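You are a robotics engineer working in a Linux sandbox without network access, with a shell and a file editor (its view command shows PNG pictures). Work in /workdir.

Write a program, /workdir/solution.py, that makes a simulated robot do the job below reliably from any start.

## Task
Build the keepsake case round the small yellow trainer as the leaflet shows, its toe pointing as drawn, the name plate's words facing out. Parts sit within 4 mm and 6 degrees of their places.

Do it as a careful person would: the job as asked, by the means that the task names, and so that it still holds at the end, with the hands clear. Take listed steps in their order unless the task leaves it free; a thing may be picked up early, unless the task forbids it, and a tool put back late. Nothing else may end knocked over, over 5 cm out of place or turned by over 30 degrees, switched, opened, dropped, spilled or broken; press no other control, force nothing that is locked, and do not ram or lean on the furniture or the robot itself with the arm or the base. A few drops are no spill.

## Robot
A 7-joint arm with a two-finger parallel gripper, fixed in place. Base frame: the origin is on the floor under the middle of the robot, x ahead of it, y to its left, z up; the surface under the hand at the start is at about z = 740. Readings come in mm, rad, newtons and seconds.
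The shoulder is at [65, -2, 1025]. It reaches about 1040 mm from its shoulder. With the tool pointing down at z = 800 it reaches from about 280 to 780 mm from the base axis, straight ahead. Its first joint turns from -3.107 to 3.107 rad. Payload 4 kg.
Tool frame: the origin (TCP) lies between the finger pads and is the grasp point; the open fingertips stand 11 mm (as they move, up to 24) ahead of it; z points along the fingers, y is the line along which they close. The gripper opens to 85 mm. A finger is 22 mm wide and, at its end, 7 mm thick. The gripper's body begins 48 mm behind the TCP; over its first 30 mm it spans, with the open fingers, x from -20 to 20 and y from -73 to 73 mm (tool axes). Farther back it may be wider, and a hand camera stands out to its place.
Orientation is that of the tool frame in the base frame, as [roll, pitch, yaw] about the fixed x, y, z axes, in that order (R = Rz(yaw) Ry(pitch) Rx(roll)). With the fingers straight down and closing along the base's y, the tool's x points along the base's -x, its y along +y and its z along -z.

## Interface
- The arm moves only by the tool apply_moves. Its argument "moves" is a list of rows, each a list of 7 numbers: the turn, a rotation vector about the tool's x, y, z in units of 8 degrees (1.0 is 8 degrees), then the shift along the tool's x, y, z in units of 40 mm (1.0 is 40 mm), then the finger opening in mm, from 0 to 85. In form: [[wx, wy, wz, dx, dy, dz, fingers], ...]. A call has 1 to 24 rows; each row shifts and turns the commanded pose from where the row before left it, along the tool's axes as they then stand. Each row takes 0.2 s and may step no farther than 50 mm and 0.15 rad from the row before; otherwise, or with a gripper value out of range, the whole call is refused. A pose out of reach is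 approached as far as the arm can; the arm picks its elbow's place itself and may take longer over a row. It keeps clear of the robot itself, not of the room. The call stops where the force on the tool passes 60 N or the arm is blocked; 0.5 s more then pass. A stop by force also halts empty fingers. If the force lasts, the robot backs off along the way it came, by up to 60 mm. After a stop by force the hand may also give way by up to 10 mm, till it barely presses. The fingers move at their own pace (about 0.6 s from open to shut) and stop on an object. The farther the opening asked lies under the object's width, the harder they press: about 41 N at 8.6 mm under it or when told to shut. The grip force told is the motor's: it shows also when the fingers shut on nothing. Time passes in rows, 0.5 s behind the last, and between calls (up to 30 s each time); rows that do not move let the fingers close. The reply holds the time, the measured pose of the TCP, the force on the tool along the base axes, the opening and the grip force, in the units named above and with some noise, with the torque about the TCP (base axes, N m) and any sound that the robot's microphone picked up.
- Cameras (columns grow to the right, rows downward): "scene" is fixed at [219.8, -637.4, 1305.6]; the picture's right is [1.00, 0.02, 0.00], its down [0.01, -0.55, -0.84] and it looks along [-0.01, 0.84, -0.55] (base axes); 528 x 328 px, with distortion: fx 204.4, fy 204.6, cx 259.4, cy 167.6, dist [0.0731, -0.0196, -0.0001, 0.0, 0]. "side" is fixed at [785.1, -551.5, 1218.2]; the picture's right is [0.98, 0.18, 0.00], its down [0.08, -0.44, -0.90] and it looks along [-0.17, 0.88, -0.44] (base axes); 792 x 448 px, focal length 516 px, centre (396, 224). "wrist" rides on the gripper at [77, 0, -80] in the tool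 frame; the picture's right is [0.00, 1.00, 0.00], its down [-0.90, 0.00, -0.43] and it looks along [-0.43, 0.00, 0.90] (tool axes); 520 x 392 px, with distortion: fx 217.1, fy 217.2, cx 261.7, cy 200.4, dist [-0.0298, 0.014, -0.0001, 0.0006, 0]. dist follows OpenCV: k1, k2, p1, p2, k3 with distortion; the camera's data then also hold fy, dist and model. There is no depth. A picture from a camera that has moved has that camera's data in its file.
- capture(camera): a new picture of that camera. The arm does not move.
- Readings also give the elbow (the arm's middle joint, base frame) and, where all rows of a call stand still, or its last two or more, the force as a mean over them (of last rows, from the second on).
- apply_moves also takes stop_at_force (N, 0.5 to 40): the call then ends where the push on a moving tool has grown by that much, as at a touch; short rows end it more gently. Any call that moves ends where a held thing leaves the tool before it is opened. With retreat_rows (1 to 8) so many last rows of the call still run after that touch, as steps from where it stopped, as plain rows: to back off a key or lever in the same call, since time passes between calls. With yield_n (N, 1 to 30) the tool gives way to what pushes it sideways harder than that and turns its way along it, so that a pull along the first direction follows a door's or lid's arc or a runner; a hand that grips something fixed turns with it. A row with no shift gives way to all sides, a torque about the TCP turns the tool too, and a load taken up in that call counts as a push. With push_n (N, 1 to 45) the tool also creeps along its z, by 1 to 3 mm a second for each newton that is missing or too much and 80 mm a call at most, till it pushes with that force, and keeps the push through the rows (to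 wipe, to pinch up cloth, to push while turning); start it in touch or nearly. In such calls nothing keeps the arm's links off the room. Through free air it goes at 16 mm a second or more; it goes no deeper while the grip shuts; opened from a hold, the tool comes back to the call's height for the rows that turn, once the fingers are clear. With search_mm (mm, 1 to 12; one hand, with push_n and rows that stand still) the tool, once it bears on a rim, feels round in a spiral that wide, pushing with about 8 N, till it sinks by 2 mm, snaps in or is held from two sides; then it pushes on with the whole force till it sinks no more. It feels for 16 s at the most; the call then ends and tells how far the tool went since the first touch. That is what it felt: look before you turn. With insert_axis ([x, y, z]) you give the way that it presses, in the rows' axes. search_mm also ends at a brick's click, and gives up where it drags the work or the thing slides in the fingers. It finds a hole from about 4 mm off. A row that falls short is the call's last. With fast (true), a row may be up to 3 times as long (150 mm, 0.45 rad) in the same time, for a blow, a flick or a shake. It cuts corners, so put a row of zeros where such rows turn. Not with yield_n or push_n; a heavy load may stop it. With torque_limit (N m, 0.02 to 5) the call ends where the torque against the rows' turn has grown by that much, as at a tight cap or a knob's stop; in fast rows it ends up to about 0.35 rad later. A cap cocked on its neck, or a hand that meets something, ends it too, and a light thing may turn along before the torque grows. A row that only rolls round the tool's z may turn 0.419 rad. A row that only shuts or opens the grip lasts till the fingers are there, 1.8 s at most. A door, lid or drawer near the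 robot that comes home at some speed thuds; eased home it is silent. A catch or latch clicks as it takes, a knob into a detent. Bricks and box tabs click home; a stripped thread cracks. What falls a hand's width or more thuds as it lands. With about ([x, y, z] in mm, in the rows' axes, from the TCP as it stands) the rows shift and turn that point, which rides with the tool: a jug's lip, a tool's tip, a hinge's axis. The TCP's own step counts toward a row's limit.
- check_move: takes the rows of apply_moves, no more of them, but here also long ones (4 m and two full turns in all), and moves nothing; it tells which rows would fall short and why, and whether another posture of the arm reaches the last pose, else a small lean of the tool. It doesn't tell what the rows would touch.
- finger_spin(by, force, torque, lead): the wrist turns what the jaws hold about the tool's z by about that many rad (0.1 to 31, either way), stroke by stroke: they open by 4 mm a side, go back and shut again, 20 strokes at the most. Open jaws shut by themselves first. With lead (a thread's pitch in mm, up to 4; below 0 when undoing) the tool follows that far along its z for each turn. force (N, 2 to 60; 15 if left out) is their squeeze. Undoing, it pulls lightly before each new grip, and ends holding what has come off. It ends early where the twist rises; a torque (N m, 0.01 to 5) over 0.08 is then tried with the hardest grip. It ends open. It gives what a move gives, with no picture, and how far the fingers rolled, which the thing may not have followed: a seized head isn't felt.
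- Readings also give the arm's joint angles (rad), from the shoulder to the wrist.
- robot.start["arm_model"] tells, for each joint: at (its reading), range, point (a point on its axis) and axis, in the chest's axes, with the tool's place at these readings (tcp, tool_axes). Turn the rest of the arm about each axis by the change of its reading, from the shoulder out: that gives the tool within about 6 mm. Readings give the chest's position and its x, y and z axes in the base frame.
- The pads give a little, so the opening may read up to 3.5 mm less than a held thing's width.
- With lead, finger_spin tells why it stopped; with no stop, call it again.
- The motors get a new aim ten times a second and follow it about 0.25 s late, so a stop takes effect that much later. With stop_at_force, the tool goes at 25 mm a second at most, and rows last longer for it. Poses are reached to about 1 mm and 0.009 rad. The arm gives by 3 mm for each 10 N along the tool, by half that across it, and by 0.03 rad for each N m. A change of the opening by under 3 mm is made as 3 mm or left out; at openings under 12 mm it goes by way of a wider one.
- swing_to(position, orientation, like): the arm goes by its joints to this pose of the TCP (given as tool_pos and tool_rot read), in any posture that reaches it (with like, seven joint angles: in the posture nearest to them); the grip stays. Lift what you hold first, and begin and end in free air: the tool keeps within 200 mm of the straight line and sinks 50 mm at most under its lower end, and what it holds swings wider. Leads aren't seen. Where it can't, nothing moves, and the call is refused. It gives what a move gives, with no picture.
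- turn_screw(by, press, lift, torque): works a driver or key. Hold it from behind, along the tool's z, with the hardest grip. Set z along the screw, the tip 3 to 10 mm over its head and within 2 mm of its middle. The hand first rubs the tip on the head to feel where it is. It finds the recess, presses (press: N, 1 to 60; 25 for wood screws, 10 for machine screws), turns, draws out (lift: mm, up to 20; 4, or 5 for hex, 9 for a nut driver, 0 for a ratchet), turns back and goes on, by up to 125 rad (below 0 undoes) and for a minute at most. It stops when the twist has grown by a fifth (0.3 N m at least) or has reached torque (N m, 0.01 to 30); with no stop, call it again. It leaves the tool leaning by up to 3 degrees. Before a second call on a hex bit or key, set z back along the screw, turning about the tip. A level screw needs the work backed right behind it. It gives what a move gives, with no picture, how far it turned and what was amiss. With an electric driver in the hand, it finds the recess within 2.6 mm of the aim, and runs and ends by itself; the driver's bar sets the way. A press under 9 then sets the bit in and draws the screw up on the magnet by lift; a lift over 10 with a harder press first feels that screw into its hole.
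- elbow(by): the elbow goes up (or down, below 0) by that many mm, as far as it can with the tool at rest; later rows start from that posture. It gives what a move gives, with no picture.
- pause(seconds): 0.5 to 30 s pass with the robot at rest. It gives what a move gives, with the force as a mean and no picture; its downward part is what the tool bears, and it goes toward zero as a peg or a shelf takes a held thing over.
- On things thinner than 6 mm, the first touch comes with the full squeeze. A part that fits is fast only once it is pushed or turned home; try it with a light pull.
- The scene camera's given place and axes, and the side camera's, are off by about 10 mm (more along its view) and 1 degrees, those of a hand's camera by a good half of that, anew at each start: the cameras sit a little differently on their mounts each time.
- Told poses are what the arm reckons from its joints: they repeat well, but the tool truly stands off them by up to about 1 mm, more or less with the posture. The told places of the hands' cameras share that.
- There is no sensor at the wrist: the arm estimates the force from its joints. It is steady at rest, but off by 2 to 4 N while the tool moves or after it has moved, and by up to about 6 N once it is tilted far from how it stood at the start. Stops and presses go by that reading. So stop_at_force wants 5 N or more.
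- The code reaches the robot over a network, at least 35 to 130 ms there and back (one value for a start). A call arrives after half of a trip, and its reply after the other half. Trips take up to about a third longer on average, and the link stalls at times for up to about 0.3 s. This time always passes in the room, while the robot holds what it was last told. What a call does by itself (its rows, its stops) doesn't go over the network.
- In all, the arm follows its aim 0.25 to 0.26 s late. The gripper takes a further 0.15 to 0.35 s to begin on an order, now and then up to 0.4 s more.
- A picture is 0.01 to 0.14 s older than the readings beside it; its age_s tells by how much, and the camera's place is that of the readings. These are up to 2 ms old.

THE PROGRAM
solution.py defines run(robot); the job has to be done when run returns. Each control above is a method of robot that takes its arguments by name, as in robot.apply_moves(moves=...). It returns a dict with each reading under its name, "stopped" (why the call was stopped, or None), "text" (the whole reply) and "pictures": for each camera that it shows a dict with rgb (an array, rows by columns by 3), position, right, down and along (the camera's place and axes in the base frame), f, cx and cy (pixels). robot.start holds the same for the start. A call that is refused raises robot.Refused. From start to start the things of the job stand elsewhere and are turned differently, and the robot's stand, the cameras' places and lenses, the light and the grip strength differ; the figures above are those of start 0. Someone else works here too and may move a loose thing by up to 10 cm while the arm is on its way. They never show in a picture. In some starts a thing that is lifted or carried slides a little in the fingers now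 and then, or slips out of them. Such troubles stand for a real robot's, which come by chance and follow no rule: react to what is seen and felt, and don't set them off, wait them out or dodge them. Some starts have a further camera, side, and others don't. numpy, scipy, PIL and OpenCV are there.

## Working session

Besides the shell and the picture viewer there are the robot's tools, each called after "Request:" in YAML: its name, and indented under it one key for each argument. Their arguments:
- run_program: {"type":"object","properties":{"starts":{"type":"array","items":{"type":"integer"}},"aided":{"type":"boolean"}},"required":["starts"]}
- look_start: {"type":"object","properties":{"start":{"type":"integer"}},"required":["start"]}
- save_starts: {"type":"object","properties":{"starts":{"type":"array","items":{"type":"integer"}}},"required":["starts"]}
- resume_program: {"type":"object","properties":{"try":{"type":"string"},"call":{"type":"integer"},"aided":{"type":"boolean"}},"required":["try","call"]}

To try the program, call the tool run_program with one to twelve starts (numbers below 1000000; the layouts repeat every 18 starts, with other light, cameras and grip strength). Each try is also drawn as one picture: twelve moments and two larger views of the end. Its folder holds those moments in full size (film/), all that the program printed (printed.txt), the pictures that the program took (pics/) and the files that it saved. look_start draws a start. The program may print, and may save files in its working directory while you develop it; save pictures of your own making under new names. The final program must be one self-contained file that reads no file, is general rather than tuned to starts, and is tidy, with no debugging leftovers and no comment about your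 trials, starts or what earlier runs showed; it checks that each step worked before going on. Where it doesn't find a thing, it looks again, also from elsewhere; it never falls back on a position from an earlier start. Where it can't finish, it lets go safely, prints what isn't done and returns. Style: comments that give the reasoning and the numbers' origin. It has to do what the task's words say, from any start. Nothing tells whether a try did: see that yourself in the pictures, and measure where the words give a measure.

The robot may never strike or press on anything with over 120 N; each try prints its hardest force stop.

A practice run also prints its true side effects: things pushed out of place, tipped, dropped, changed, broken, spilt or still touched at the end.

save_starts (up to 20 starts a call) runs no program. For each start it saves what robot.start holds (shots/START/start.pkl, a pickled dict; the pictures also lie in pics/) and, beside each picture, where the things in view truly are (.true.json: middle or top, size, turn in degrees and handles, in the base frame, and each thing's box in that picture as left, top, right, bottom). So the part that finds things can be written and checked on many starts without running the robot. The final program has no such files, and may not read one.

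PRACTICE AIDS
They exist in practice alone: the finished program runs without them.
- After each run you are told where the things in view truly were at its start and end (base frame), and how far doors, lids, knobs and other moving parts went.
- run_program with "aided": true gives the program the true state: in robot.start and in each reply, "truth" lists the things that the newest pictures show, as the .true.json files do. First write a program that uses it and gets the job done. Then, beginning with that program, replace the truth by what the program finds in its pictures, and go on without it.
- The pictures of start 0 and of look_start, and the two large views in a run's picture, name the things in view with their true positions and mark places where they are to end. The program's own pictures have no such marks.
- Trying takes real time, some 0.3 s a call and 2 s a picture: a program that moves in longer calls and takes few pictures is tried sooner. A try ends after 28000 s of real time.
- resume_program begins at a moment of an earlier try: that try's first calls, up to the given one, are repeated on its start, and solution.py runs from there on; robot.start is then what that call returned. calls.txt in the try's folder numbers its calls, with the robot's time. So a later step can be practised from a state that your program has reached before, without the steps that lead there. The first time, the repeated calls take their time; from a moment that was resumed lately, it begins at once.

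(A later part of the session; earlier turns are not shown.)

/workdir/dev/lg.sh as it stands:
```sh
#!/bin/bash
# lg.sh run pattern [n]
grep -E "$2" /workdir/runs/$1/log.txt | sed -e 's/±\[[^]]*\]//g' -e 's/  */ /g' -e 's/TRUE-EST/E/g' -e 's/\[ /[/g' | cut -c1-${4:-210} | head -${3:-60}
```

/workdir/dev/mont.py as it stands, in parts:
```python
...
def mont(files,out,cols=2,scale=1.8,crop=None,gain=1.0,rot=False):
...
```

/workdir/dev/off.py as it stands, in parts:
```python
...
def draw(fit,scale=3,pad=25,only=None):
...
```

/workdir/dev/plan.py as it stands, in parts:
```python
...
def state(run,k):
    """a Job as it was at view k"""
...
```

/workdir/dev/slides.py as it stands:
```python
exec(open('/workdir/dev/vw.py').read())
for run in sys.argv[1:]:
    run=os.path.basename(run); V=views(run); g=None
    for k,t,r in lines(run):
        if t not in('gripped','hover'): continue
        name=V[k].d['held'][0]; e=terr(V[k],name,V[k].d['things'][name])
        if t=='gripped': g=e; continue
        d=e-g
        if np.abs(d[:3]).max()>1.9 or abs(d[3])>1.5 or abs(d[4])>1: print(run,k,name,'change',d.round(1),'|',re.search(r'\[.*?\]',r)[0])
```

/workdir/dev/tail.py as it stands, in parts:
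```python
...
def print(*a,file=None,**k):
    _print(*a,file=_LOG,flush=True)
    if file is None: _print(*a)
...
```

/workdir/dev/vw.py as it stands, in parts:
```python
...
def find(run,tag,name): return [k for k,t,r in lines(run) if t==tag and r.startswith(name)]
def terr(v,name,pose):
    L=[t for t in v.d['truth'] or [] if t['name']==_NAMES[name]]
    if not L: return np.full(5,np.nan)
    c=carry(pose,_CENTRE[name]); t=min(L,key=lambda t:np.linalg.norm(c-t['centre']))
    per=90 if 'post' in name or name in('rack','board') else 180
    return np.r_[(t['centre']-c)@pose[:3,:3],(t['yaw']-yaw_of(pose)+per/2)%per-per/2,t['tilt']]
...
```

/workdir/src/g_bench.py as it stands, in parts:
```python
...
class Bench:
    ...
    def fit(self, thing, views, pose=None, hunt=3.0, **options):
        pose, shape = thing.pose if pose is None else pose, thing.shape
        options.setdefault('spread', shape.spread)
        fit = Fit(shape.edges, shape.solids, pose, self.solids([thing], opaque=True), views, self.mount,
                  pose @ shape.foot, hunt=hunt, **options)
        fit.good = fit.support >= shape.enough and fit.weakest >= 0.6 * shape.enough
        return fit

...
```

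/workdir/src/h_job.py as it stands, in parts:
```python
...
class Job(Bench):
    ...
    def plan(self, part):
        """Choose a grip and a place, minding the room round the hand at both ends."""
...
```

Request:
run_program:
  starts: [20,21,22,25,26,28,31,32,33,34,35,2]
  aided: true

```text
start 20: the program ran to its end; ended at 682 s after 328 calls; force stops 0; side effects: none; picture: runs/015_start20/film.png
truly, at the start (base frame, mm): oak case base middle [589.0, 336.0, 750.0], turned 56.0 degrees; case back wall middle [369.0, 552.0, 809.0], turned 41.0 degrees; grooved post middle [669.0, 122.0, 809.0], turned -46.0 degrees; grooved post middle [710.0, 78.0, 809.0], turned -46.0 degrees; small yellow trainer middle [784.0, 189.0, 785.0], turned 44.0 degrees; short pane middle [405.0, 402.0, 799.0], turned 41.0 degrees; short pane middle [512.0, 493.0, 799.0], turned 41.0 degrees; long pane middle [413.0, 501.0, 799.0], turned 41.0 degrees; name plate middle [651.0, 64.0, 764.0], turned -46.0 degrees; oak case lid middle [915.0, 26.0, 767.0], turned 82.0 degrees; pane rack middle [414.0, 499.0, 753.0], turned -49.0 degrees
truly, at the end (base frame, mm): oak case base middle [558.0, 315.0, 750.0], turned 63.0 degrees; case back wall middle [504.0, 342.0, 804.0], turned 63.0 degrees; grooved post middle [543.0, 196.0, 804.0], turned 63.0 degrees; grooved post middle [644.0, 398.0, 804.0], turned 153.0 degrees; small yellow trainer middle [549.0, 320.0, 797.0], turned 63.0 degrees; short pane middle [498.0, 219.0, 810.0], turned -26.0 degrees; short pane middle [600.0, 420.0, 810.0], turned -26.0 degrees; long pane middle [593.0, 297.0, 810.0], turned 63.0 degrees; name plate middle [617.0, 286.0, 767.0], turned 63.0 degrees; oak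 case lid middle [549.0, 319.0, 870.0], turned 64.0 degrees; pane rack middle [414.0, 499.0, 753.0], turned -49.0 degrees; leaflet middle [766.0, 529.0, 873.0], turned -45.0 degrees; case lid board middle [795.0, 97.0, 752.0], turned -46.0 degrees
The case is built.
cpu 43

start 21: the program ran to its end; ended at 821 s after 484 calls; force stops 0; side effects: none; picture: runs/015_start21/film.png
truly, at the start (base frame, mm): oak case base middle [609.0, 335.0, 750.0], turned -133.0 degrees; case back wall middle [354.0, 511.0, 809.0], turned 58.0 degrees; grooved post middle [687.0, 67.0, 809.0], turned -36.0 degrees; grooved post middle [736.0, 32.0, 809.0], turned -36.0 degrees; small yellow trainer middle [789.0, 154.0, 785.0], turned 54.0 degrees; short pane middle [435.0, 379.0, 799.0], turned 58.0 degrees; short pane middle [509.0, 498.0, 799.0], turned 58.0 degrees; long pane middle [412.0, 475.0, 799.0], turned 58.0 degrees; name plate middle [680.0, 7.0, 764.0], turned -36.0 degrees; oak case lid middle [915.0, 2.0, 767.0], turned -156.0 degrees; pane rack middle [414.0, 474.0, 753.0], turned -32.0 degrees
truly, at the end (base frame, mm): oak case base middle [593.0, 311.0, 750.0], turned -121.0 degrees; case back wall middle [645.0, 280.0, 804.0], turned -121.0 degrees; grooved post middle [617.0, 428.0, 804.0], turned -121.0 degrees; grooved post middle [501.0, 235.0, 804.0], turned -31.0 degrees; small yellow trainer middle [603.0, 306.0, 797.0], turned -121.0 degrees; short pane middle [660.0, 402.0, 810.0], turned -31.0 degrees; short pane middle [543.0, 210.0, 810.0], turned -31.0 degrees; long pane middle [559.0, 332.0, 810.0], turned 59.0 degrees; name plate middle [537.0, 345.0, 767.0], turned -121.0 degrees; oak case lid middle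 [603.0, 307.0, 870.0], turned -121.0 degrees; pane rack middle [414.0, 474.0, 753.0], turned -32.0 degrees; leaflet middle [873.0, 459.0, 873.0], turned -50.0 degrees; case lid board middle [816.0, 67.0, 752.0], turned -36.0 degrees
slipped left post [684.33  68.33 982.52   0.12  -0.28 -35.71] [687.    68.63 867.53   0.     0.   -35.68]
Trouble with the left post: the left post slipped out of the fingers.
slipped long pane [412.75 474.36 990.89  -0.02  -0.15  58.38] [412.83 474.57 848.99   0.     0.    58.45]
Trouble with the long pane: the long pane slipped out of the fingers.
Trouble with the lid: the lid does not go in.
The case is built.
cpu 43

start 22: the program ran to its end; ended at 607 s after 309 calls; force stops 0; side effects: none; picture: runs/015_start22/film.png
truly, at the start (base frame, mm): oak case base middle [568.0, 385.0, 750.0], turned 44.0 degrees; case back wall middle [358.0, 606.0, 809.0], turned 42.0 degrees; grooved post middle [643.0, 194.0, 809.0], turned -38.0 degrees; grooved post middle [690.0, 158.0, 809.0], turned -38.0 degrees; small yellow trainer middle [747.0, 278.0, 785.0], turned 52.0 degrees; short pane middle [399.0, 457.0, 799.0], turned 42.0 degrees; short pane middle [503.0, 551.0, 799.0], turned 42.0 degrees; long pane middle [404.0, 556.0, 799.0], turned 42.0 degrees; name plate middle [634.0, 134.0, 764.0], turned -38.0 degrees; oak case lid middle [822.0, 73.0, 765.0], turned -138.0 degrees; pane rack middle [405.0, 555.0, 753.0], turned -48.0 degrees
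truly, at the end (base frame, mm): oak case base middle [538.0, 363.0, 750.0], turned 63.0 degrees; case back wall middle [484.0, 390.0, 804.0], turned 63.0 degrees; grooved post middle [521.0, 244.0, 804.0], turned 63.0 degrees; grooved post middle [625.0, 445.0, 804.0], turned 153.0 degrees; small yellow trainer middle [528.0, 368.0, 797.0], turned 64.0 degrees; short pane middle [477.0, 267.0, 810.0], turned -27.0 degrees; short pane middle [581.0, 467.0, 810.0], turned -27.0 degrees; long pane middle [573.0, 345.0, 810.0], turned 63.0 degrees; name plate middle [597.0, 333.0, 767.0], turned 63.0 degrees; oak case lid middle [528.0, 367.0, 870.0], turned -117.0 degrees; pane rack middle [405.0, 555.0, 753.0], turned -48.0 degrees; leaflet middle [758.0, 636.0, 873.0], turned -43.0 degrees; case lid board middle [772.0, 190.0, 752.0], turned -38.0 degrees
The case is built.
cpu 42

start 25: the program ran to its end; ended at 611 s after 307 calls; force stops 0; side effects: none; picture: runs/015_start25/film.png
truly, at the start (base frame, mm): oak case base middle [597.0, 330.0, 750.0], turned -135.0 degrees; case back wall middle [353.0, 561.0, 809.0], turned 44.0 degrees; grooved post middle [650.0, 114.0, 809.0], turned -49.0 degrees; grooved post middle [690.0, 69.0, 809.0], turned -49.0 degrees; small yellow trainer middle [769.0, 176.0, 785.0], turned 41.0 degrees; short pane middle [398.0, 413.0, 799.0], turned 44.0 degrees; short pane middle [499.0, 510.0, 799.0], turned 44.0 degrees; long pane middle [400.0, 512.0, 799.0], turned 44.0 degrees; name plate middle [630.0, 57.0, 764.0], turned -49.0 degrees; oak case lid middle [817.0, 36.0, 767.0], turned 41.0 degrees; case lid board middle [776.0, 84.0, 752.0], turned -49.0 degrees
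truly, at the end (base frame, mm): oak case base middle [596.0, 329.0, 750.0], turned -113.0 degrees; case back wall middle [652.0, 305.0, 804.0], turned -113.0 degrees; grooved post middle [604.0, 449.0, 804.0], turned -114.0 degrees; grooved post middle [515.0, 241.0, 804.0], turned -23.0 degrees; small yellow trainer middle [605.0, 325.0, 797.0], turned -114.0 degrees; short pane middle [651.0, 429.0, 810.0], turned -23.0 degrees; short pane middle [561.0, 222.0, 810.0], turned -24.0 degrees; long pane middle [560.0, 345.0, 810.0], turned 67.0 degrees; name plate middle [536.0, 355.0, 767.0], turned -113.0 degrees; oak case lid middle [606.0, 325.0, 870.0], turned 67.0 degrees; pane rack middle [402.0, 511.0, 753.0], turned -46.0 degrees; leaflet middle [834.0, 507.0, 873.0], turned -42.0 degrees; case lid board middle [776.0, 84.0, 752.0], turned -49.0 degrees
The case is built.
cpu 41

start 26: the program ran to its end; ended at 603 s after 313 calls; force stops 0; side effects: none; picture: runs/015_start26/film.png
truly, at the start (base frame, mm): oak case base middle [607.0, 282.0, 750.0], turned 70.0 degrees; case back wall middle [360.0, 518.0, 809.0], turned 56.0 degrees; grooved post middle [705.0, 70.0, 809.0], turned -46.0 degrees; grooved post middle [747.0, 27.0, 809.0], turned -46.0 degrees; small yellow trainer middle [820.0, 138.0, 785.0], turned 44.0 degrees; short pane middle [434.0, 383.0, 799.0], turned 56.0 degrees; short pane middle [513.0, 498.0, 799.0], turned 56.0 degrees; long pane middle [416.0, 480.0, 799.0], turned 56.0 degrees; name plate middle [688.0, 12.0, 764.0], turned -46.0 degrees; oak case lid middle [952.0, -16.0, 767.0], turned -62.0 degrees; pane rack middle [418.0, 479.0, 753.0], turned -34.0 degrees
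truly, at the end (base frame, mm): oak case base middle [574.0, 265.0, 750.0], turned 71.0 degrees; case back wall middle [517.0, 285.0, 804.0], turned 71.0 degrees; grooved post middle [574.0, 145.0, 804.0], turned 71.0 degrees; grooved post middle [649.0, 358.0, 804.0], turned 161.0 degrees; small yellow trainer middle [563.0, 269.0, 797.0], turned 71.0 degrees; short pane middle [526.0, 163.0, 810.0], turned -19.0 degrees; short pane middle [602.0, 375.0, 810.0], turned -19.0 degrees; long pane middle [611.0, 252.0, 810.0], turned 70.0 degrees; name plate middle [636.0, 243.0, 767.0], turned 71.0 degrees; oak case lid middle [564.0, 268.0, 870.0], turned -110.0 degrees; pane rack middle [418.0, 479.0, 753.0], turned -34.0 degrees; leaflet middle [924.0, 417.0, 873.0], turned -31.0 degrees; case lid board middle [832.0, 47.0, 752.0], turned -46.0 degrees
The case is built.
cpu 40

start 28: the program ran to its end; ended at 592 s after 306 calls; force stops 0; side effects: none; picture: runs/015_start28/film.png
truly, at the start (base frame, mm): oak case base middle [515.0, 301.0, 750.0], turned -152.0 degrees; case back wall middle [267.0, 556.0, 809.0], turned 46.0 degrees; grooved post middle [592.0, 132.0, 809.0], turned -42.0 degrees; grooved post middle [636.0, 92.0, 809.0], turned -42.0 degrees; small yellow trainer middle [702.0, 208.0, 785.0], turned 48.0 degrees; short pane middle [319.0, 410.0, 799.0], turned 46.0 degrees; short pane middle [416.0, 511.0, 799.0], turned 46.0 degrees; long pane middle [317.0, 509.0, 799.0], turned 46.0 degrees; name plate middle [578.0, 73.0, 764.0], turned -42.0 degrees; oak case lid middle [865.0, 72.0, 767.0], turned -14.0 degrees; pane rack middle [318.0, 508.0, 753.0], turned -44.0 degrees
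truly, at the end (base frame, mm): oak case base middle [516.0, 302.0, 750.0], turned -152.0 degrees; case back wall middle [544.0, 248.0, 804.0], turned -152.0 degrees; grooved post middle [597.0, 389.0, 804.0], turned -152.0 degrees; grooved post middle [397.0, 283.0, 804.0], turned -62.0 degrees; small yellow trainer middle [521.0, 292.0, 797.0], turned -151.0 degrees; short pane middle [620.0, 346.0, 810.0], turned 118.0 degrees; short pane middle [422.0, 239.0, 810.0], turned 118.0 degrees; long pane middle [497.0, 336.0, 810.0], turned 28.0 degrees; name plate middle [485.0, 359.0, 767.0], turned -152.0 degrees; oak case lid middle [522.0, 292.0, 870.0], turned 28.0 degrees; case lid board middle [720.0, 118.0, 752.0], turned -42.0 degrees; leaflet middle [742.0, 497.0, 873.0], turned -48.0 degrees; pane rack middle [318.0, 508.0, 753.0], turned -44.0 degrees
The case is built.
cpu 41

start 31: the program ran to its end; ended at 642 s after 351 calls; force stops 0; side effects: none; picture: runs/015_start31/film.png
truly, at the start (base frame, mm): oak case base middle [461.0, 404.0, 750.0], turned -51.0 degrees; case back wall middle [231.0, 684.0, 809.0], turned 36.0 degrees; grooved post middle [548.0, 217.0, 809.0], turned -43.0 degrees; grooved post middle [592.0, 176.0, 809.0], turned -43.0 degrees; small yellow trainer middle [659.0, 291.0, 785.0], turned 47.0 degrees; short pane middle [255.0, 531.0, 799.0], turned 36.0 degrees; short pane middle [368.0, 613.0, 799.0], turned 36.0 degrees; long pane middle [271.0, 629.0, 799.0], turned 36.0 degrees; name plate middle [534.0, 158.0, 764.0], turned -43.0 degrees; oak case lid middle [819.0, 144.0, 764.0], turned -94.0 degrees; case lid board middle [676.0, 201.0, 752.0], turned -43.0 degrees
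truly, at the end (base frame, mm): oak case base middle [460.0, 404.0, 750.0], turned -51.0 degrees; case back wall middle [507.0, 443.0, 804.0], turned -51.0 degrees; grooved post middle [359.0, 467.0, 805.0], turned -51.0 degrees; grooved post middle [501.0, 292.0, 805.0], turned 39.0 degrees; small yellow trainer middle [468.0, 410.0, 797.0], turned -53.0 degrees; short pane middle [397.0, 499.0, 810.0], turned 39.0 degrees; short pane middle [540.0, 323.0, 810.0], turned 39.0 degrees; long pane middle [430.0, 380.0, 810.0], turned 129.0 degrees; name plate middle [410.0, 363.0, 767.0], turned -51.0 degrees; oak case lid middle [470.0, 412.0, 870.0], turned -51.0 degrees; case lid board middle [676.0, 201.0, 752.0], turned -43.0 degrees; pane rack middle [272.0, 627.0, 753.0], turned -54.0 degrees; leaflet middle [706.0, 627.0, 873.0], turned -54.0 degrees
Trouble with the trainer: the trainer is not seen in its place.
slipped left pane [255.61 528.85 942.03  -0.01  -0.07  36.33] [255.67 529.09 848.93   0.     0.    36.09]
Trouble with the left pane: the left pane slipped out of the fingers.
The case is built.
cpu 42

start 32: the program ran to its end; ended at 644 s after 326 calls; force stops 0; side effects: none; picture: runs/015_start32/film.png
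truly, at the start (base frame, mm): oak case base middle [487.0, 189.0, 750.0], turned 40.0 degrees; case back wall middle [250.0, 453.0, 809.0], turned 42.0 degrees; grooved post middle [565.0, 8.0, 809.0], turned -49.0 degrees; grooved post middle [605.0, -37.0, 809.0], turned -49.0 degrees; small yellow trainer middle [684.0, 71.0, 785.0], turned 41.0 degrees; short pane middle [290.0, 303.0, 799.0], turned 42.0 degrees; short pane middle [394.0, 397.0, 799.0], turned 42.0 degrees; long pane middle [295.0, 402.0, 799.0], turned 42.0 degrees; name plate middle [546.0, -50.0, 764.0], turned -49.0 degrees; oak case lid middle [783.0, -80.0, 767.0], turned -149.0 degrees; case lid board middle [691.0, -21.0, 752.0], turned -49.0 degrees
truly, at the end (base frame, mm): oak case base middle [487.0, 189.0, 750.0], turned 40.0 degrees; case back wall middle [448.0, 235.0, 804.0], turned 40.0 degrees; grooved post middle [426.0, 86.0, 804.0], turned 40.0 degrees; grooved post middle [599.0, 231.0, 804.0], turned 130.0 degrees; small yellow trainer middle [480.0, 196.0, 797.0], turned 40.0 degrees; short pane middle [394.0, 124.0, 810.0], turned -50.0 degrees; short pane middle [567.0, 270.0, 810.0], turned -50.0 degrees; long pane middle [512.0, 158.0, 810.0], turned 40.0 degrees; name plate middle [529.0, 138.0, 767.0], turned 40.0 degrees; oak case lid middle [481.0, 197.0, 870.0], turned -140.0 degrees; leaflet middle [725.0, 351.0, 873.0], turned -45.0 degrees; pane rack middle [297.0, 401.0, 753.0], turned -48.0 degrees; case lid board middle [691.0, -21.0, 752.0], turned -49.0 degrees
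The case is built.
cpu 42

start 33: the program ran to its end; ended at 637 s after 320 calls; force stops 0; side effects: none; picture: runs/015_start33/film.png
truly, at the start (base frame, mm): oak case base middle [413.0, 326.0, 750.0], turned -114.0 degrees; case back wall middle [165.0, 571.0, 809.0], turned 51.0 degrees; grooved post middle [481.0, 155.0, 809.0], turned -45.0 degrees; grooved post middle [524.0, 113.0, 809.0], turned -45.0 degrees; small yellow trainer middle [595.0, 225.0, 785.0], turned 45.0 degrees; short pane middle [229.0, 430.0, 799.0], turned 51.0 degrees; short pane middle [317.0, 539.0, 799.0], turned 51.0 degrees; long pane middle [218.0, 528.0, 799.0], turned 51.0 degrees; name plate middle [465.0, 97.0, 764.0], turned -45.0 degrees; oak case lid middle [690.0, 57.0, 767.0], turned -120.0 degrees; pane rack middle [220.0, 527.0, 753.0], turned -39.0 degrees
truly, at the end (base frame, mm): oak case base middle [414.0, 327.0, 750.0], turned -114.0 degrees; case back wall middle [469.0, 302.0, 804.0], turned -114.0 degrees; grooved post middle [423.0, 446.0, 804.0], turned -115.0 degrees; grooved post middle [332.0, 239.0, 804.0], turned -24.0 degrees; small yellow trainer middle [423.0, 324.0, 797.0], turned -115.0 degrees; short pane middle [470.0, 426.0, 810.0], turned -24.0 degrees; short pane middle [378.0, 219.0, 810.0], turned -24.0 degrees; long pane middle [377.0, 342.0, 810.0], turned 66.0 degrees; name plate middle [354.0, 353.0, 767.0], turned -114.0 degrees; oak case lid middle [423.0, 321.0, 870.0], turned -114.0 degrees; pane rack middle [220.0, 527.0, 753.0], turned -39.0 degrees; leaflet middle [639.0, 537.0, 873.0], turned -37.0 degrees; case lid board middle [609.0, 134.0, 752.0], turned -45.0 degrees
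The case is built.
cpu 41

start 34: the program ran to its end; ended at 750 s after 430 calls; force stops 0; side effects: none; picture: runs/015_start34/film.png
truly, at the start (base frame, mm): oak case base middle [526.0, 241.0, 750.0], turned -101.0 degrees; case back wall middle [306.0, 513.0, 809.0], turned 54.0 degrees; grooved post middle [634.0, 83.0, 809.0], turned -45.0 degrees; grooved post middle [677.0, 40.0, 809.0], turned -45.0 degrees; small yellow trainer middle [748.0, 153.0, 785.0], turned 45.0 degrees; short pane middle [377.0, 376.0, 799.0], turned 54.0 degrees; short pane middle [459.0, 490.0, 799.0], turned 54.0 degrees; long pane middle [361.0, 474.0, 799.0], turned 54.0 degrees; name plate middle [618.0, 24.0, 764.0], turned -45.0 degrees; oak case lid middle [890.0, -6.0, 767.0], turned 151.0 degrees
truly, at the end (base frame, mm): oak case base middle [524.0, 241.0, 750.0], turned -101.0 degrees; case back wall middle [584.0, 230.0, 804.0], turned -101.0 degrees; grooved post middle [506.0, 359.0, 805.0], turned -100.0 degrees; grooved post middle [465.0, 137.0, 805.0], turned -11.0 degrees; small yellow trainer middle [534.0, 240.0, 797.0], turned -101.0 degrees; short pane middle [555.0, 350.0, 810.0], turned -10.0 degrees; short pane middle [514.0, 128.0, 810.0], turned -11.0 degrees; long pane middle [485.0, 248.0, 810.0], turned 80.0 degrees; name plate middle [459.0, 252.0, 767.0], turned -101.0 degrees; oak case lid middle [535.0, 240.0, 870.0], turned -101.0 degrees; pane rack middle [362.0, 473.0, 753.0], turned -36.0 degrees; leaflet middle [756.0, 476.0, 873.0], turned -44.0 degrees; case lid board middle [762.0, 62.0, 752.0], turned -45.0 degrees
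Trouble with the back wall: the back wall does not go in.
The case is built.
cpu 43

start 35: the program ran to its end; ended at 634 s after 304 calls; force stops 0; side effects: none; picture: runs/015_start35/film.png
truly, at the start (base frame, mm): oak case base middle [425.0, 230.0, 750.0], turned -138.0 degrees; case back wall middle [226.0, 471.0, 809.0], turned 39.0 degrees; grooved post middle [566.0, 23.0, 809.0], turned -50.0 degrees; grooved post middle [605.0, -23.0, 809.0], turned -50.0 degrees; small yellow trainer middle [685.0, 83.0, 785.0], turned 40.0 degrees; short pane middle [259.0, 320.0, 799.0], turned 39.0 degrees; short pane middle [367.0, 408.0, 799.0], turned 39.0 degrees; long pane middle [269.0, 418.0, 799.0], turned 39.0 degrees; name plate middle [545.0, -34.0, 764.0], turned -50.0 degrees; oak case lid middle [758.0, -118.0, 767.0], turned 46.0 degrees; leaflet middle [686.0, 423.0, 873.0], turned -42.0 degrees; pane rack middle [270.0, 417.0, 753.0], turned -51.0 degrees
truly, at the end (base frame, mm): oak case base middle [425.0, 230.0, 750.0], turned -138.0 degrees; case back wall middle [465.0, 185.0, 804.0], turned -138.0 degrees; grooved post middle [483.0, 335.0, 804.0], turned -139.0 degrees; grooved post middle [314.0, 185.0, 804.0], turned -49.0 degrees; small yellow trainer middle [433.0, 222.0, 797.0], turned -138.0 degrees; short pane middle [517.0, 298.0, 810.0], turned -48.0 degrees; short pane middle [348.0, 148.0, 810.0], turned -48.0 degrees; long pane middle [399.0, 260.0, 810.0], turned 42.0 degrees; name plate middle [381.0, 279.0, 767.0], turned -139.0 degrees; oak case lid middle [432.0, 222.0, 870.0], turned 42.0 degrees; pane rack middle [270.0, 417.0, 753.0], turned -51.0 degrees; leaflet middle [686.0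, 423.0, 873.0], turned -42.0 degrees; case lid board middle [691.0, -9.0, 752.0], turned -50.0 degrees
The case is built.
cpu 41

start 2: the program ran to its end; ended at 920 s after 397 calls; force stops 0; side effects: none; picture: runs/015_start2/film.png
truly, at the start (base frame, mm): oak case base middle [589.0, 336.0, 750.0], turned 56.0 degrees; case back wall middle [369.0, 552.0, 809.0], turned 41.0 degrees; grooved post middle [669.0, 122.0, 809.0], turned -46.0 degrees; grooved post middle [710.0, 78.0, 809.0], turned -46.0 degrees; small yellow trainer middle [784.0, 189.0, 785.0], turned 44.0 degrees; short pane middle [405.0, 402.0, 799.0], turned 41.0 degrees; short pane middle [512.0, 493.0, 799.0], turned 41.0 degrees; long pane middle [413.0, 501.0, 799.0], turned 41.0 degrees; name plate middle [651.0, 64.0, 764.0], turned -46.0 degrees; oak case lid middle [915.0, 26.0, 767.0], turned 82.0 degrees; pane rack middle [414.0, 499.0, 753.0], turned -49.0 degrees
truly, at the end (base frame, mm): oak case base middle [557.0, 315.0, 750.0], turned 64.0 degrees; case back wall middle [502.0, 342.0, 804.0], turned 64.0 degrees; grooved post middle [542.0, 196.0, 804.0], turned 64.0 degrees; grooved post middle [642.0, 399.0, 804.0], turned 154.0 degrees; small yellow trainer middle [550.0, 319.0, 797.0], turned 62.0 degrees; short pane middle [497.0, 219.0, 810.0], turned -26.0 degrees; short pane middle [597.0, 421.0, 810.0], turned -26.0 degrees; long pane middle [592.0, 297.0, 810.0], turned 64.0 degrees; name plate middle [645.0, 98.0, 755.0], turned -35.0 degrees; oak case lid middle [915.0, 26.0, 767.0], turned 82.0 degrees; case lid board middle [795.0, 97.0, 752.0], turned -46.0 degrees
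slipped name plate [650.97 108.21 932.33   0.02   0.09 -24.28] [650.97  63.08 778.73   0.     0.   -46.26]
Trouble with the name plate: the name plate slipped out of the fingers.
Trouble with the name plate: the name plate is not where the kit keeps it.
Trouble with the name plate: the name plate is not where the kit keeps it.
Trouble with the name plate: the name plate is not where the kit keeps it.
Trouble with the name plate: the name plate is not where the kit keeps it.
Trouble with the name plate: the name plate is not where the kit keeps it.
Stopped: the name plate could not be put in. Not in place: name plate, lid.
cpu 55
```

```bash
cd /workdir && python3 dev/slides.py runs/015_* 2>&1 | cut -c1-120 | head -40; bash dev/lg.sh 015_start34 "back wall" 60 150 | sed -n '3,8p;24,32p'; bash dev/lg.sh 015_start21 " lid" 60 170 | sed -n '3,9p;26,36p'; bash dev/lg.sh 015_start31 "placed: trainer|hover: trainer|felt: trainer" 12 200; grep -c refused runs/015*/log.txt | grep -v ":0"
```

```text
015_start2 21 right post change [ 0.7 -0.1 -2.8 -0.   1. ] | [0.6 0.1 -2.6 yaw 0.3 tilt 1]
015_start2 27 trainer change [ 0.3 -0.9 -0.2 -0.1  2. ] | [0.3 -1.7 0.3 yaw -0.4 tilt 3]
015_start21 19 left post change [-0.2  2.4 -0.6 -0.6  0. ] | [0.6 1.4 -0.8 yaw -0.0 tilt 0]
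015_start21 40 right pane change [ 1.  -0.3 -3.9 -0.2  0. ] | [0.6 -1.1 -3.7 yaw -0.2 tilt 0]
015_start21 53 name plate change [ 0.4  2.  -0.3  0.   0. ] | [0.5 0.2 -0.6 yaw -0.3 tilt 0]
015_start21 60 lid change [-0.1  0.5  1.9  0.3  3. ] | [3.9 -0.0 -1.8 yaw 0.1 tilt 3]
015_start22 37 right pane change [-0.   0.2 -6.7  0.1  1. ] | [0.0 -0.5 -6.8 yaw 0.0 tilt 1]
015_start22 53 lid change [ 0.2  0.6 -0.4  0.4 -4. ] | [-0.6 0.1 -0.4 yaw 0.2 tilt 0]
015_start28 53 lid change [ 0.3 -0.2  0.3  0.  -3. ] | [-0.2 0.2 0.4 yaw 0.1 tilt 1]
015_start31 11 back wall change [-0.2  1.2 -5.7 -0.1  0. ] | [-0.1 0.4 -6.9 yaw -0.4 tilt 0]
015_start31 46 right pane change [ 0.2 -0.4 -4.  -0.1  0. ] | [0.5 -0.2 -3.5 yaw -0.2 tilt 0]
015_start31 62 lid change [ 0.3  0.2 -0.2 -0.2 -4. ] | [-0.0 -1.6 0.1 yaw -0.2 tilt 0]
015_start34 11 back wall change [-0.   0.8 -7.7  0.8  0. ] | [-0.3 0.4 -8.2 yaw 0.5 tilt 0]
015_start34 12 back wall change [-0.4  0.4 -7.1  0.8  0. ] | [-0.7 0.0 -7.6 yaw 0.5 tilt 0]
015_start34 23 right post change [-0.8  0.3 -2.7 -0.2  0. ] | [-0.4 0.2 -2.8 yaw 0.6 tilt 0]
015_start34 55 lid change [-0.1  0.2  0.  -0.5 -2. ] | [-1.9 0.0 0.9 yaw -0.3 tilt 2]
 84.5 v8 plan: back wall 1.2 [0. 0. -12.03 180. 0. 0. ]
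 95.6 v9 before the grip: back wall {sup 0.94/0.93 n671 d [-0.1 -0. -0. 0. 0. 0. ] E[-0.2 -0.7 -1.6 yaw -0.4 tilt 0]} {sup 0.95/0.92 n363 d [-0.2 -0. 
 102.0 v10 gripped: back wall 4.0 [0.31 -0. -0.16 -0. -0. -0. ] {sup 0.97/0.97 n107 d [-0.5 0.4 0.4 -0.3 0.1 -0.1] E[0.2 0.2 -0.0 yaw -0.4 tilt 0]} be
 103.7 v10 plan: back wall 1.2 [0. 0. -12.03 180. 0. 0. ]
 119.4 v11 hover: back wall believed E[-0.3 0.4 -8.2 yaw 0.5 tilt 0]
 127.1 v11 felt: back wall [0 0] 8.4 [0.2 -0.8 0.9]
 220.6 v11 felt: back wall [-0.8 -2.47] 20.8 [-0.8 -0.8 1.5]
 225.3 v11 felt: back wall [0.8 -2.47] 20.9 [-1.7 -1. 0.9]
 230.2 v11 felt: back wall [2.1 -1.53] 20.8 [-1.4 -1.3 0.2]
Trouble with the back wall: the back wall does not go in.
 230.2 v11 plan: back wall 1.2 [0. 0. -12.03 180. 0. 0. ]
 240.9 v12 hover: back wall believed E[-0.7 0.0 -7.6 yaw 0.5 tilt 0]
 242.1 v13 in hand: back wall [0.11 0. 3.85 0. -0.44 0. ] {sup 0.90/0.90 n113 d [-0.4 0.5 4.3 -0.3 -0.3 -0.1] E[-0.0 0.7 -3.2 yaw 0.4 tilt 0]} believe
 249.7 v13 felt: back wall [0 0] 7.7 [-0.9 -1.5 2. ]
 255.0 v13 felt: back wall [0 -6] 19.0 [1.4 -1.3 -0.1]
 608.4 v56 twins: lid [0.64]
 608.4 v56 located: lid {sup 0.64/0.57 n284 d [0.1 -0.1 0.1 -0.2 0.1 -0. ] E[4.1 -1.5 -4.2 yaw -0.3 tilt 0]}
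 608.4 v56 plan: lid 3.9 [-8.13 0. 6.69 169.14 0. 61.56]
 618.4 v57 before the grip: lid {sup 0.64/0.60 n379 d [0.3 -0. -0.5 -0. 0.1 0.1] E[3.7 -1.5 -3.7 yaw -0.4 tilt 0]} {sup 0.68/0.64 n96 d [0.6 -0.1 -0.9 -0.7 0.1 -0. ] E[3.
 624.0 v58 gripped: lid 14.1 [0.06 -0. 0.1 0. -0.1 -0. ] {sup 0.82/0.74 n67 d [1.3 0. 4.3 -0.3 -1.2 -0.4] E[0.6 -0.4 -1.2 yaw -0.4 tilt 0]} believed E[4.1 -0.5 -3.7 yaw -
 625.6 v58 plan: lid 3.8 [-8.13 0. 6.69 169.14 0. 61.56]
 634.1 v59 hover: lid believed E[4.2 0.1 -3.3 yaw 0.2 tilt 1]
 717.5 v59 felt: lid [-0.8 -2.47] 6.4 [-1.8 -1.3 0.1]
 722.2 v59 felt: lid [0.8 -2.47] 7.4 [-1.4 -1.9 0.4]
 727.3 v59 felt: lid [2.1 -1.53] 7.3 [0.1 -0.5 -0.3]
Trouble with the lid: the lid does not go in.
 727.3 v59 plan: lid 3.8 [-8.13 0. 6.69 169.14 0. 61.56]
 732.2 v60 hover: lid believed E[3.9 -0.0 -1.8 yaw 0.1 tilt 3]
 733.3 v61 in hand: lid [0.55 0. 0.9 0. -1.26 0. ] {sup 0.85/0.78 n68 d [1.8 0.1 5.2 0.1 -2.5 -0.1] E[-0.1 0.1 0.9 yaw -0.0 tilt 3]} believed E[3.9 -0.0 -1.9 yaw 0.1 tilt
 739.1 v61 felt: lid [0 0] 7.2 [-1.2 -1. 0.5]
 744.1 v61 felt: lid [0 -6] 7.8 [-1.7 -1.1 0.5]
 749.3 v61 felt: lid [0 0] 4.3 [-0.4 -0.6 0.2]
 754.3 v61 felt: lid [1.3 0. ] 4.4 [-1.8 -1.1 0.2]
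 279.8 v27 hover: trainer believed E[1.5 1.7 -0.8 yaw 1.6 tilt 0]
 288.0 v27 felt: trainer [0 0] 1.0 [-1.1 -1.5 4.5]
 295.1 v28 placed: trainer {sup 0.82/0.74 n104 d [-0.5 4.2 0.3 0. 0. 2. ] E[0.3 -0.1 -0.8 yaw -0.2 tilt 0]} [-0.51 4.24 0.28 0. 0. 2.01]
 301.8 v29 placed: trainer {sup 0.77/0.73 n204 d [-0.4 4.2 0.4 0. 0. 1.8] E[0.3 -0.1 -0.9 yaw -0.1 tilt 0]} [-0.42 4.21 0.37 0. 0. 1.84]
 331.4 v33 hover: trainer believed E[0.9 -2.4 -1.6 yaw -2.5 tilt 0]
 339.9 v33 felt: trainer [0 0] 0.9 [-2.2 -1.1 0.1]
 346.5 v34 placed: trainer {sup 0.84/0.77 n104 d [0.5 -0.4 0.3 0. 0. -1.6] E[0.3 -0.2 -0.8 yaw -0.5 tilt 0]} [0.49 -0.36 0.32 0. 0. -1.61]
runs/015_start2/log.txt:1
runs/015_start20/log.txt:1
runs/015_start22/log.txt:1
runs/015_start25/log.txt:1
runs/015_start26/log.txt:1
```

```bash
cd /workdir && grep -h "felt:" runs/015*/log.txt | sed -e 's/.*felt: \([a-z ]*\) \[\([^]]*\)\] \([-0-9.]*\).*/\1|\2|\3/' | awk -F'|' '{k=$1; if ($2 ~ /^ *0\.? +0\.? *$/) {a[k]=a[k]" "$3} else n[k]++} END{for(k in a) print k": "a[k]" ; aside "n[k]}'; grep -h -B3 "slipped " runs/015*/log.txt runs/014*/log.txt | grep -E "^\s+\[|slipped:" | cut -c1-200
```

```text
long pane:  -0.4 -0.5 0.0 -0.2 -0.4 -0.2 -0.2 -0.2 -0.4 -0.8 -0.5 0.4 ; aside 
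back wall:  0.8 12.9 -0.1 0.7 0.8 0.5 0.8 1.2 6.2 0.9 0.9 8.4 8.3 7.7 14.5 0.8 ; aside 25
name plate:  0.4 8.3 0.0 -0.1 0.5 0.0 -0.2 0.5 8.5 7.8 7.9 7.9 -0.0 0.6 ; aside 8
lid:  0.0 7.9 4.5 7.2 4.3 0.0 0.1 -0.5 0.2 -0.5 -0.1 -0.1 1.3 0.6 ; aside 30
right post:  2.8 0.8 0.2 0.5 0.4 0.7 0.3 0.8 0.9 0.7 2.4 0.3 ; aside 
left post:  0.4 0.7 0.6 0.9 0.5 0.4 0.4 0.7 0.8 0.8 0.6 1.2 ; aside 
right pane:  0.3 -0.4 3.6 6.3 0.3 -0.1 -0.2 3.3 -0.5 -0.6 0.0 -0.4 ; aside 
left pane:  -0.5 -0.6 -0.2 -0.3 0.1 0.3 -0.6 -0.7 -0.1 -0.7 -0.3 -0.1 ; aside 
trainer:  1.9 0.5 -0.0 0.6 0.8 0.8 0.4 1.0 0.9 0.2 0.3 0.6 0.3 ; aside 
   [swing_to] 535.9 stopped=the held thing left the tool; the commanded pose is now the measured one sound=None F=[0.3, -2.6, 0.2] gap=45.2
 535.9 v46 slipped: name plate [650.97 108.21 932.33   0.02   0.09 -24.28] [650.97  63.08 778.73   0.     0.   -46.26]
   [apply_moves] 166.8 stopped=stopped in row 8: the held thing left the tool; the commanded pose is now the measured one sound=None F=[1.1, 0.1, -0.4] gap=3.9
 166.8 v15 slipped: left post [684.33  68.33 982.52   0.12  -0.28 -35.71] [687.    68.63 867.53   0.     0.   -35.68]
   [apply_moves] 469.1 stopped=stopped in row 12: the held thing left the tool; the commanded pose is now the measured one sound=None F=[0.5, -0.2, 0.6] gap=0.0
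 469.1 v44 slipped: long pane [412.75 474.36 990.89  -0.02  -0.15  58.38] [412.83 474.57 848.99   0.     0.    58.45]
   [apply_moves] 371.4 stopped=stopped in row 6: the held thing left the tool; the commanded pose is now the measured one sound=None F=[-1.4, -1.2, 0.1] gap=0.0
 371.4 v37 slipped: left pane [255.61 528.85 942.03  -0.01  -0.07  36.33] [255.67 529.09 848.93   0.     0.    36.09]
   [apply_moves] 253.5 stopped=stopped in row 8: the held thing left the tool; the commanded pose is now the measured one sound=None F=[0.2, -1.8, 1.0] gap=2.5
 253.5 v23 slipped: right post [681.44 156.74 982.76   0.09  -0.03 -43.22] [689.94 158.95 867.36   0.     0.   -43.09]
   [swing_to] 418.5 stopped=the held thing left the tool; the commanded pose is now the measured one sound=None F=[0.2, -1.0, 0.7] gap=0.0
 418.5 v42 slipped: right pane [ 536.88  339.5  1003.22    0.34   -0.     38.67] [368.88 611.89 848.42   0.     0.    36.17]
   [apply_moves] 486.1 stopped=stopped in row 5: the held thing left the tool; the commanded pose is now the measured one sound=None F=[0.6, -0.6, -0.9] gap=45.6
 486.1 v46 slipped: name plate [618.06  24.15 807.51   0.03  -0.24 -44.79] [618.39  24.52 779.21   0.     0.   -44.85]
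```

```bash
cd /workdir && bash dev/lg.sh 015_start34 "felt: back wall" 60 90 | sed -n '1,6p;20,30p'; echo; bash dev/lg.sh 015_start21 "felt: lid" 60 90 | sed -n '1,8p;20,34p'; echo; for r in runs/015*; do n=$(grep -c "felt: name plate" $r/log.txt); [ $n -gt 1 ] && echo $r && bash dev/lg.sh $(basename $r) "(felt|hover|gripped): name plate" 12 230; done;  for r in runs/015*; do n=$(grep -c "felt: back wall" $r/log.txt); [ $n -gt 1 -a $n -lt 10 ] && echo $r && bash dev/lg.sh $(basename $r) "(felt|hover): back wall" 12 130; done
```

```text
 127.1 v11 felt: back wall [0 0] 8.4 [0.2 -0.8 0.9]
 134.1 v11 felt: back wall [0 -6] 8.5 [0. 0.2 0.7]
 141.2 v11 felt: back wall [0 0] 8.3 [-2.4 0.4 0. ]
 148.1 v11 felt: back wall [1.3 0. ] 8.2 [0. 0.9 1.7]
 154.7 v11 felt: back wall [0.65 1.13] 8.5 [-0.5 -0.6 1.5]
 159.3 v11 felt: back wall [-0.65 1.13] 20.1 [-1.4 -2.2 0.3]
 249.7 v13 felt: back wall [0 0] 7.7 [-0.9 -1.5 2. ]
 255.0 v13 felt: back wall [0 -6] 19.0 [1.4 -1.3 -0.1]
 260.5 v13 felt: back wall [0 0] 14.5 [-0.3 0. 0.9]
 265.3 v13 felt: back wall [1.3 0. ] 14.6 [-0.8 -0.8 0.9]
 270.3 v13 felt: back wall [0.65 1.13] 14.4 [-0.7 -1.6 1.3]
 275.0 v13 felt: back wall [-0.65 1.13] 14.6 [-1.3 -1.7 1.2]
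 279.7 v13 felt: back wall [-1.3 0. ] 14.4 [-0.5 -0.8 0.6]
 284.5 v13 felt: back wall [-0.65 -1.13] 14.4 [0.5 -0.8 1.2]
 291.5 v13 felt: back wall [0.65 -1.13] 1.6 [-1.7 -0.5 1.6]

 639.6 v59 felt: lid [0 0] 7.9 [-0.8 -0.7 0.5]
 644.9 v59 felt: lid [0 -6] 8.4 [-2. -1. -0.7]
 650.3 v59 felt: lid [0 0] 4.5 [-0.8 -1.1 -0.1]
 655.1 v59 felt: lid [1.3 0. ] 4.4 [-0.1 -2.4 0.8]
 660.1 v59 felt: lid [0.65 1.13] 4.4 [-0.9 -0.9 0.2]
 665.0 v59 felt: lid [-0.65 1.13] 4.5 [-0.5 0.1 -0.5]
 670.0 v59 felt: lid [-1.3 0. ] 3.8 [-1.4 -1.4 -0.4]
 674.9 v59 felt: lid [-0.65 -1.13] 4.2 [-1.9 -0.6 -0.1]
 739.1 v61 felt: lid [0 0] 7.2 [-1.2 -1. 0.5]
 744.1 v61 felt: lid [0 -6] 7.8 [-1.7 -1.1 0.5]
 749.3 v61 felt: lid [0 0] 4.3 [-0.4 -0.6 0.2]
 754.3 v61 felt: lid [1.3 0. ] 4.4 [-1.8 -1.1 0.2]
 759.4 v61 felt: lid [0.65 1.13] 4.4 [-0.5 -0.1 0.2]
 764.3 v61 felt: lid [-0.65 1.13] 3.7 [-1.7 -1.9 -0.4]
 769.4 v61 felt: lid [-1.3 0. ] 3.4 [-1.7 -1.6 -0.6]
 774.2 v61 felt: lid [-0.65 -1.13] 3.6 [-1.2 -1.9 0.7]
 779.0 v61 felt: lid [0.65 -1.13] 4.2 [-1.4 -1.3 1.2]
 783.7 v61 felt: lid [2.6 0. ] 4.2 [-1.1 -0.5 0.5]
 788.5 v61 felt: lid [2.1 1.53] 4.3 [-1.3 -1.2 0.4]
 793.4 v61 felt: lid [0.8 2.47] 4.3 [-0.7 -0.9 0.4]
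 798.3 v61 felt: lid [-0.8 2.47] 3.0 [-0.5 -1.4 1. ]
 803.4 v61 felt: lid [-2.1 1.53] 2.6 [-1.8 -1.5 -0.3]
 808.0 v61 felt: lid [-2.6 0. ] 2.3 [-2.1 -1.1 5.8]

runs/015_start21
 554.1 v52 gripped: name plate 60.0 [0.11 0. -0.61 0. -0.11 0. ] {sup 0.77/0.77 n64 d [0.3 0.1 -1.9 -0.1 -3. -0. ] E[0.1 -1.5 -2.3 yaw -0.3 tilt 0]} believed E[0.2 -1.9 -0.3 yaw -0.3 tilt 0]
 571.7 v53 hover: name plate believed E[0.5 0.2 -0.6 yaw -0.3 tilt 0]
 577.5 v53 felt: name plate [0 0] 8.3 [0.2 -1.8 0.8]
 582.7 v53 felt: name plate [0 -6] 8.3 [-0.3 -0.7 2.7]
 588.9 v53 felt: name plate [0 0] 0.0 [-1.4 -2.7 6.8]
runs/015_start32
 524.9 v46 gripped: name plate 60.0 [0.23 -0. -0.29 -0. -0.17 -0. ] {sup 0.91/0.91 n67 d [-0.2 -0.1 -0.7 -0. 3. 0.1] E[0.7 -0.9 -1.0 yaw -0.2 tilt 0]} believed E[0.6 -0.5 -0.4 yaw -0.3 tilt 0]
 540.0 v47 hover: name plate believed E[0.2 -0.4 -0.1 yaw -0.1 tilt 0]
 545.8 v47 felt: name plate [0 0] 8.5 [0.1 0.5 1.1]
 550.9 v47 felt: name plate [0 -6] 8.5 [0.4 0.2 0.6]
 555.8 v47 felt: name plate [0 0] 7.8 [0.7 -0.1 0.8]
 560.4 v47 felt: name plate [1.3 0. ] 8.0 [-0.4 -0.6 0. ]
 565.0 v47 felt: name plate [0.65 1.13] 7.7 [-0.6 0.6 1.8]
 571.0 v47 felt: name plate [-0.65 1.13] -0.2 [-0.8 -0.1 7.6]
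runs/015_start33
 530.5 v46 gripped: name plate 60.0 [0.2 -0. 0.1 -0. 0.11 0. ] {sup 0.92/0.92 n64 d [0.5 0.2 -1.9 -0.1 2.3 -0. ] E[0.2 -1.8 -1.9 yaw -0.2 tilt 0]} believed E[0.4 -0.9 -0.1 yaw -0.2 tilt 0]
 548.2 v47 hover: name plate believed E[-0.6 0.2 -0.3 yaw -0.3 tilt 0]
 554.3 v47 felt: name plate [0 0] 7.9 [-0.7 0. -0.1]
 559.8 v47 felt: name plate [0 -6] 7.9 [-0.1 0.1 1.1]
 565.0 v47 felt: name plate [0 0] 7.9 [-0.9 -0.7 0.6]
 569.9 v47 felt: name plate [1.3 0. ] 7.4 [0.8 0.2 1.1]
 576.2 v47 felt: name plate [0.65 1.13] -0.3 [-0.6 -0.9 5.4]
runs/015_start20
 118.0 v11 hover: back wall believed E[0.4 0.0 -0.1 yaw 0.4 tilt 0]
 124.2 v11 felt: back wall [0 0] 12.9 [0.6 0.2 0.2]
 129.6 v11 felt: back wall [0 -6] 13.7 [-0.3 1. 0.5]
 136.8 v11 felt: back wall [0 0] -0.1 [-1.1 0.7 4.2]
```

```bash
cd /workdir && cat > /tmp/t5.py <<'EOF'
exec(open('/workdir/dev/plan.py').read())
run='015_start21'; k=find(run,'located','lid')[0]; j,V=state(run,k+1); p=j.parts[-1]
f=j.fit(p,V[k-1:k+2],hunt=0); print(f.support,terr(V[k],'lid',f.pose))
mont(draw(f,scale=3),'/tmp/m.png',3,0.7)
EOF
python3 /tmp/t5.py; grep -h "located: lid" runs/01[45]*/log.txt | sed -e 's/.*sup \([0-9./]*\).*TRUE-EST/\1 /' | tr '\n' ' '
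```

```text
0.6411609498680739 [ 3.68 -1.48 -3.72 -0.36  0.  ]
0.91/0.88 [-0.0 1.4 -0.6 yaw 0.5 tilt 4]} 0.90/0.86 [-0.5 -0.4 -0.2 yaw 0.3 tilt 0]} 0.94/0.93 [-0.9 -1.0 -0.2 yaw 0.4 tilt 0]} 0.53/0.34 [-0.2 -12.7 -0.0 yaw -0.3 tilt 0]} 0.90/0.89 [0.0 0.3 0.3 yaw -0.2 tilt 0]} 0.64/0.57 [4.1 -1.5 -4.2 yaw -0.3 tilt 0]} 0.88/0.82 [-0.9 0.1 0.1 yaw -0.4 tilt 4]} 0.91/0.87 [-0.4 -0.4 -0.2 yaw 0.4 tilt 0]} 0.89/0.85 [-1.1 1.5 1.1 yaw -0.4 tilt 0]} 0.98/0.96 [-0.4 0.8 0.0 yaw -0.2 tilt 4]} 0.88/0.84 [-0.9 -1.2 0.8 yaw -0.1 tilt 4]} 0.91/0.90 [-0.4 -0.2 0.2 yaw 0.5 tilt 3]} 0.95/0.93 [-1.0 -0.9 -0.1 yaw 0.5 tilt 0]} 0.78/0.69 [-4.8 0.4 1.7 yaw 0.2 tilt 4]} 0.92/0.88 [-0.6 -0.9 -0.7 yaw 0.4 tilt 0]} 
```

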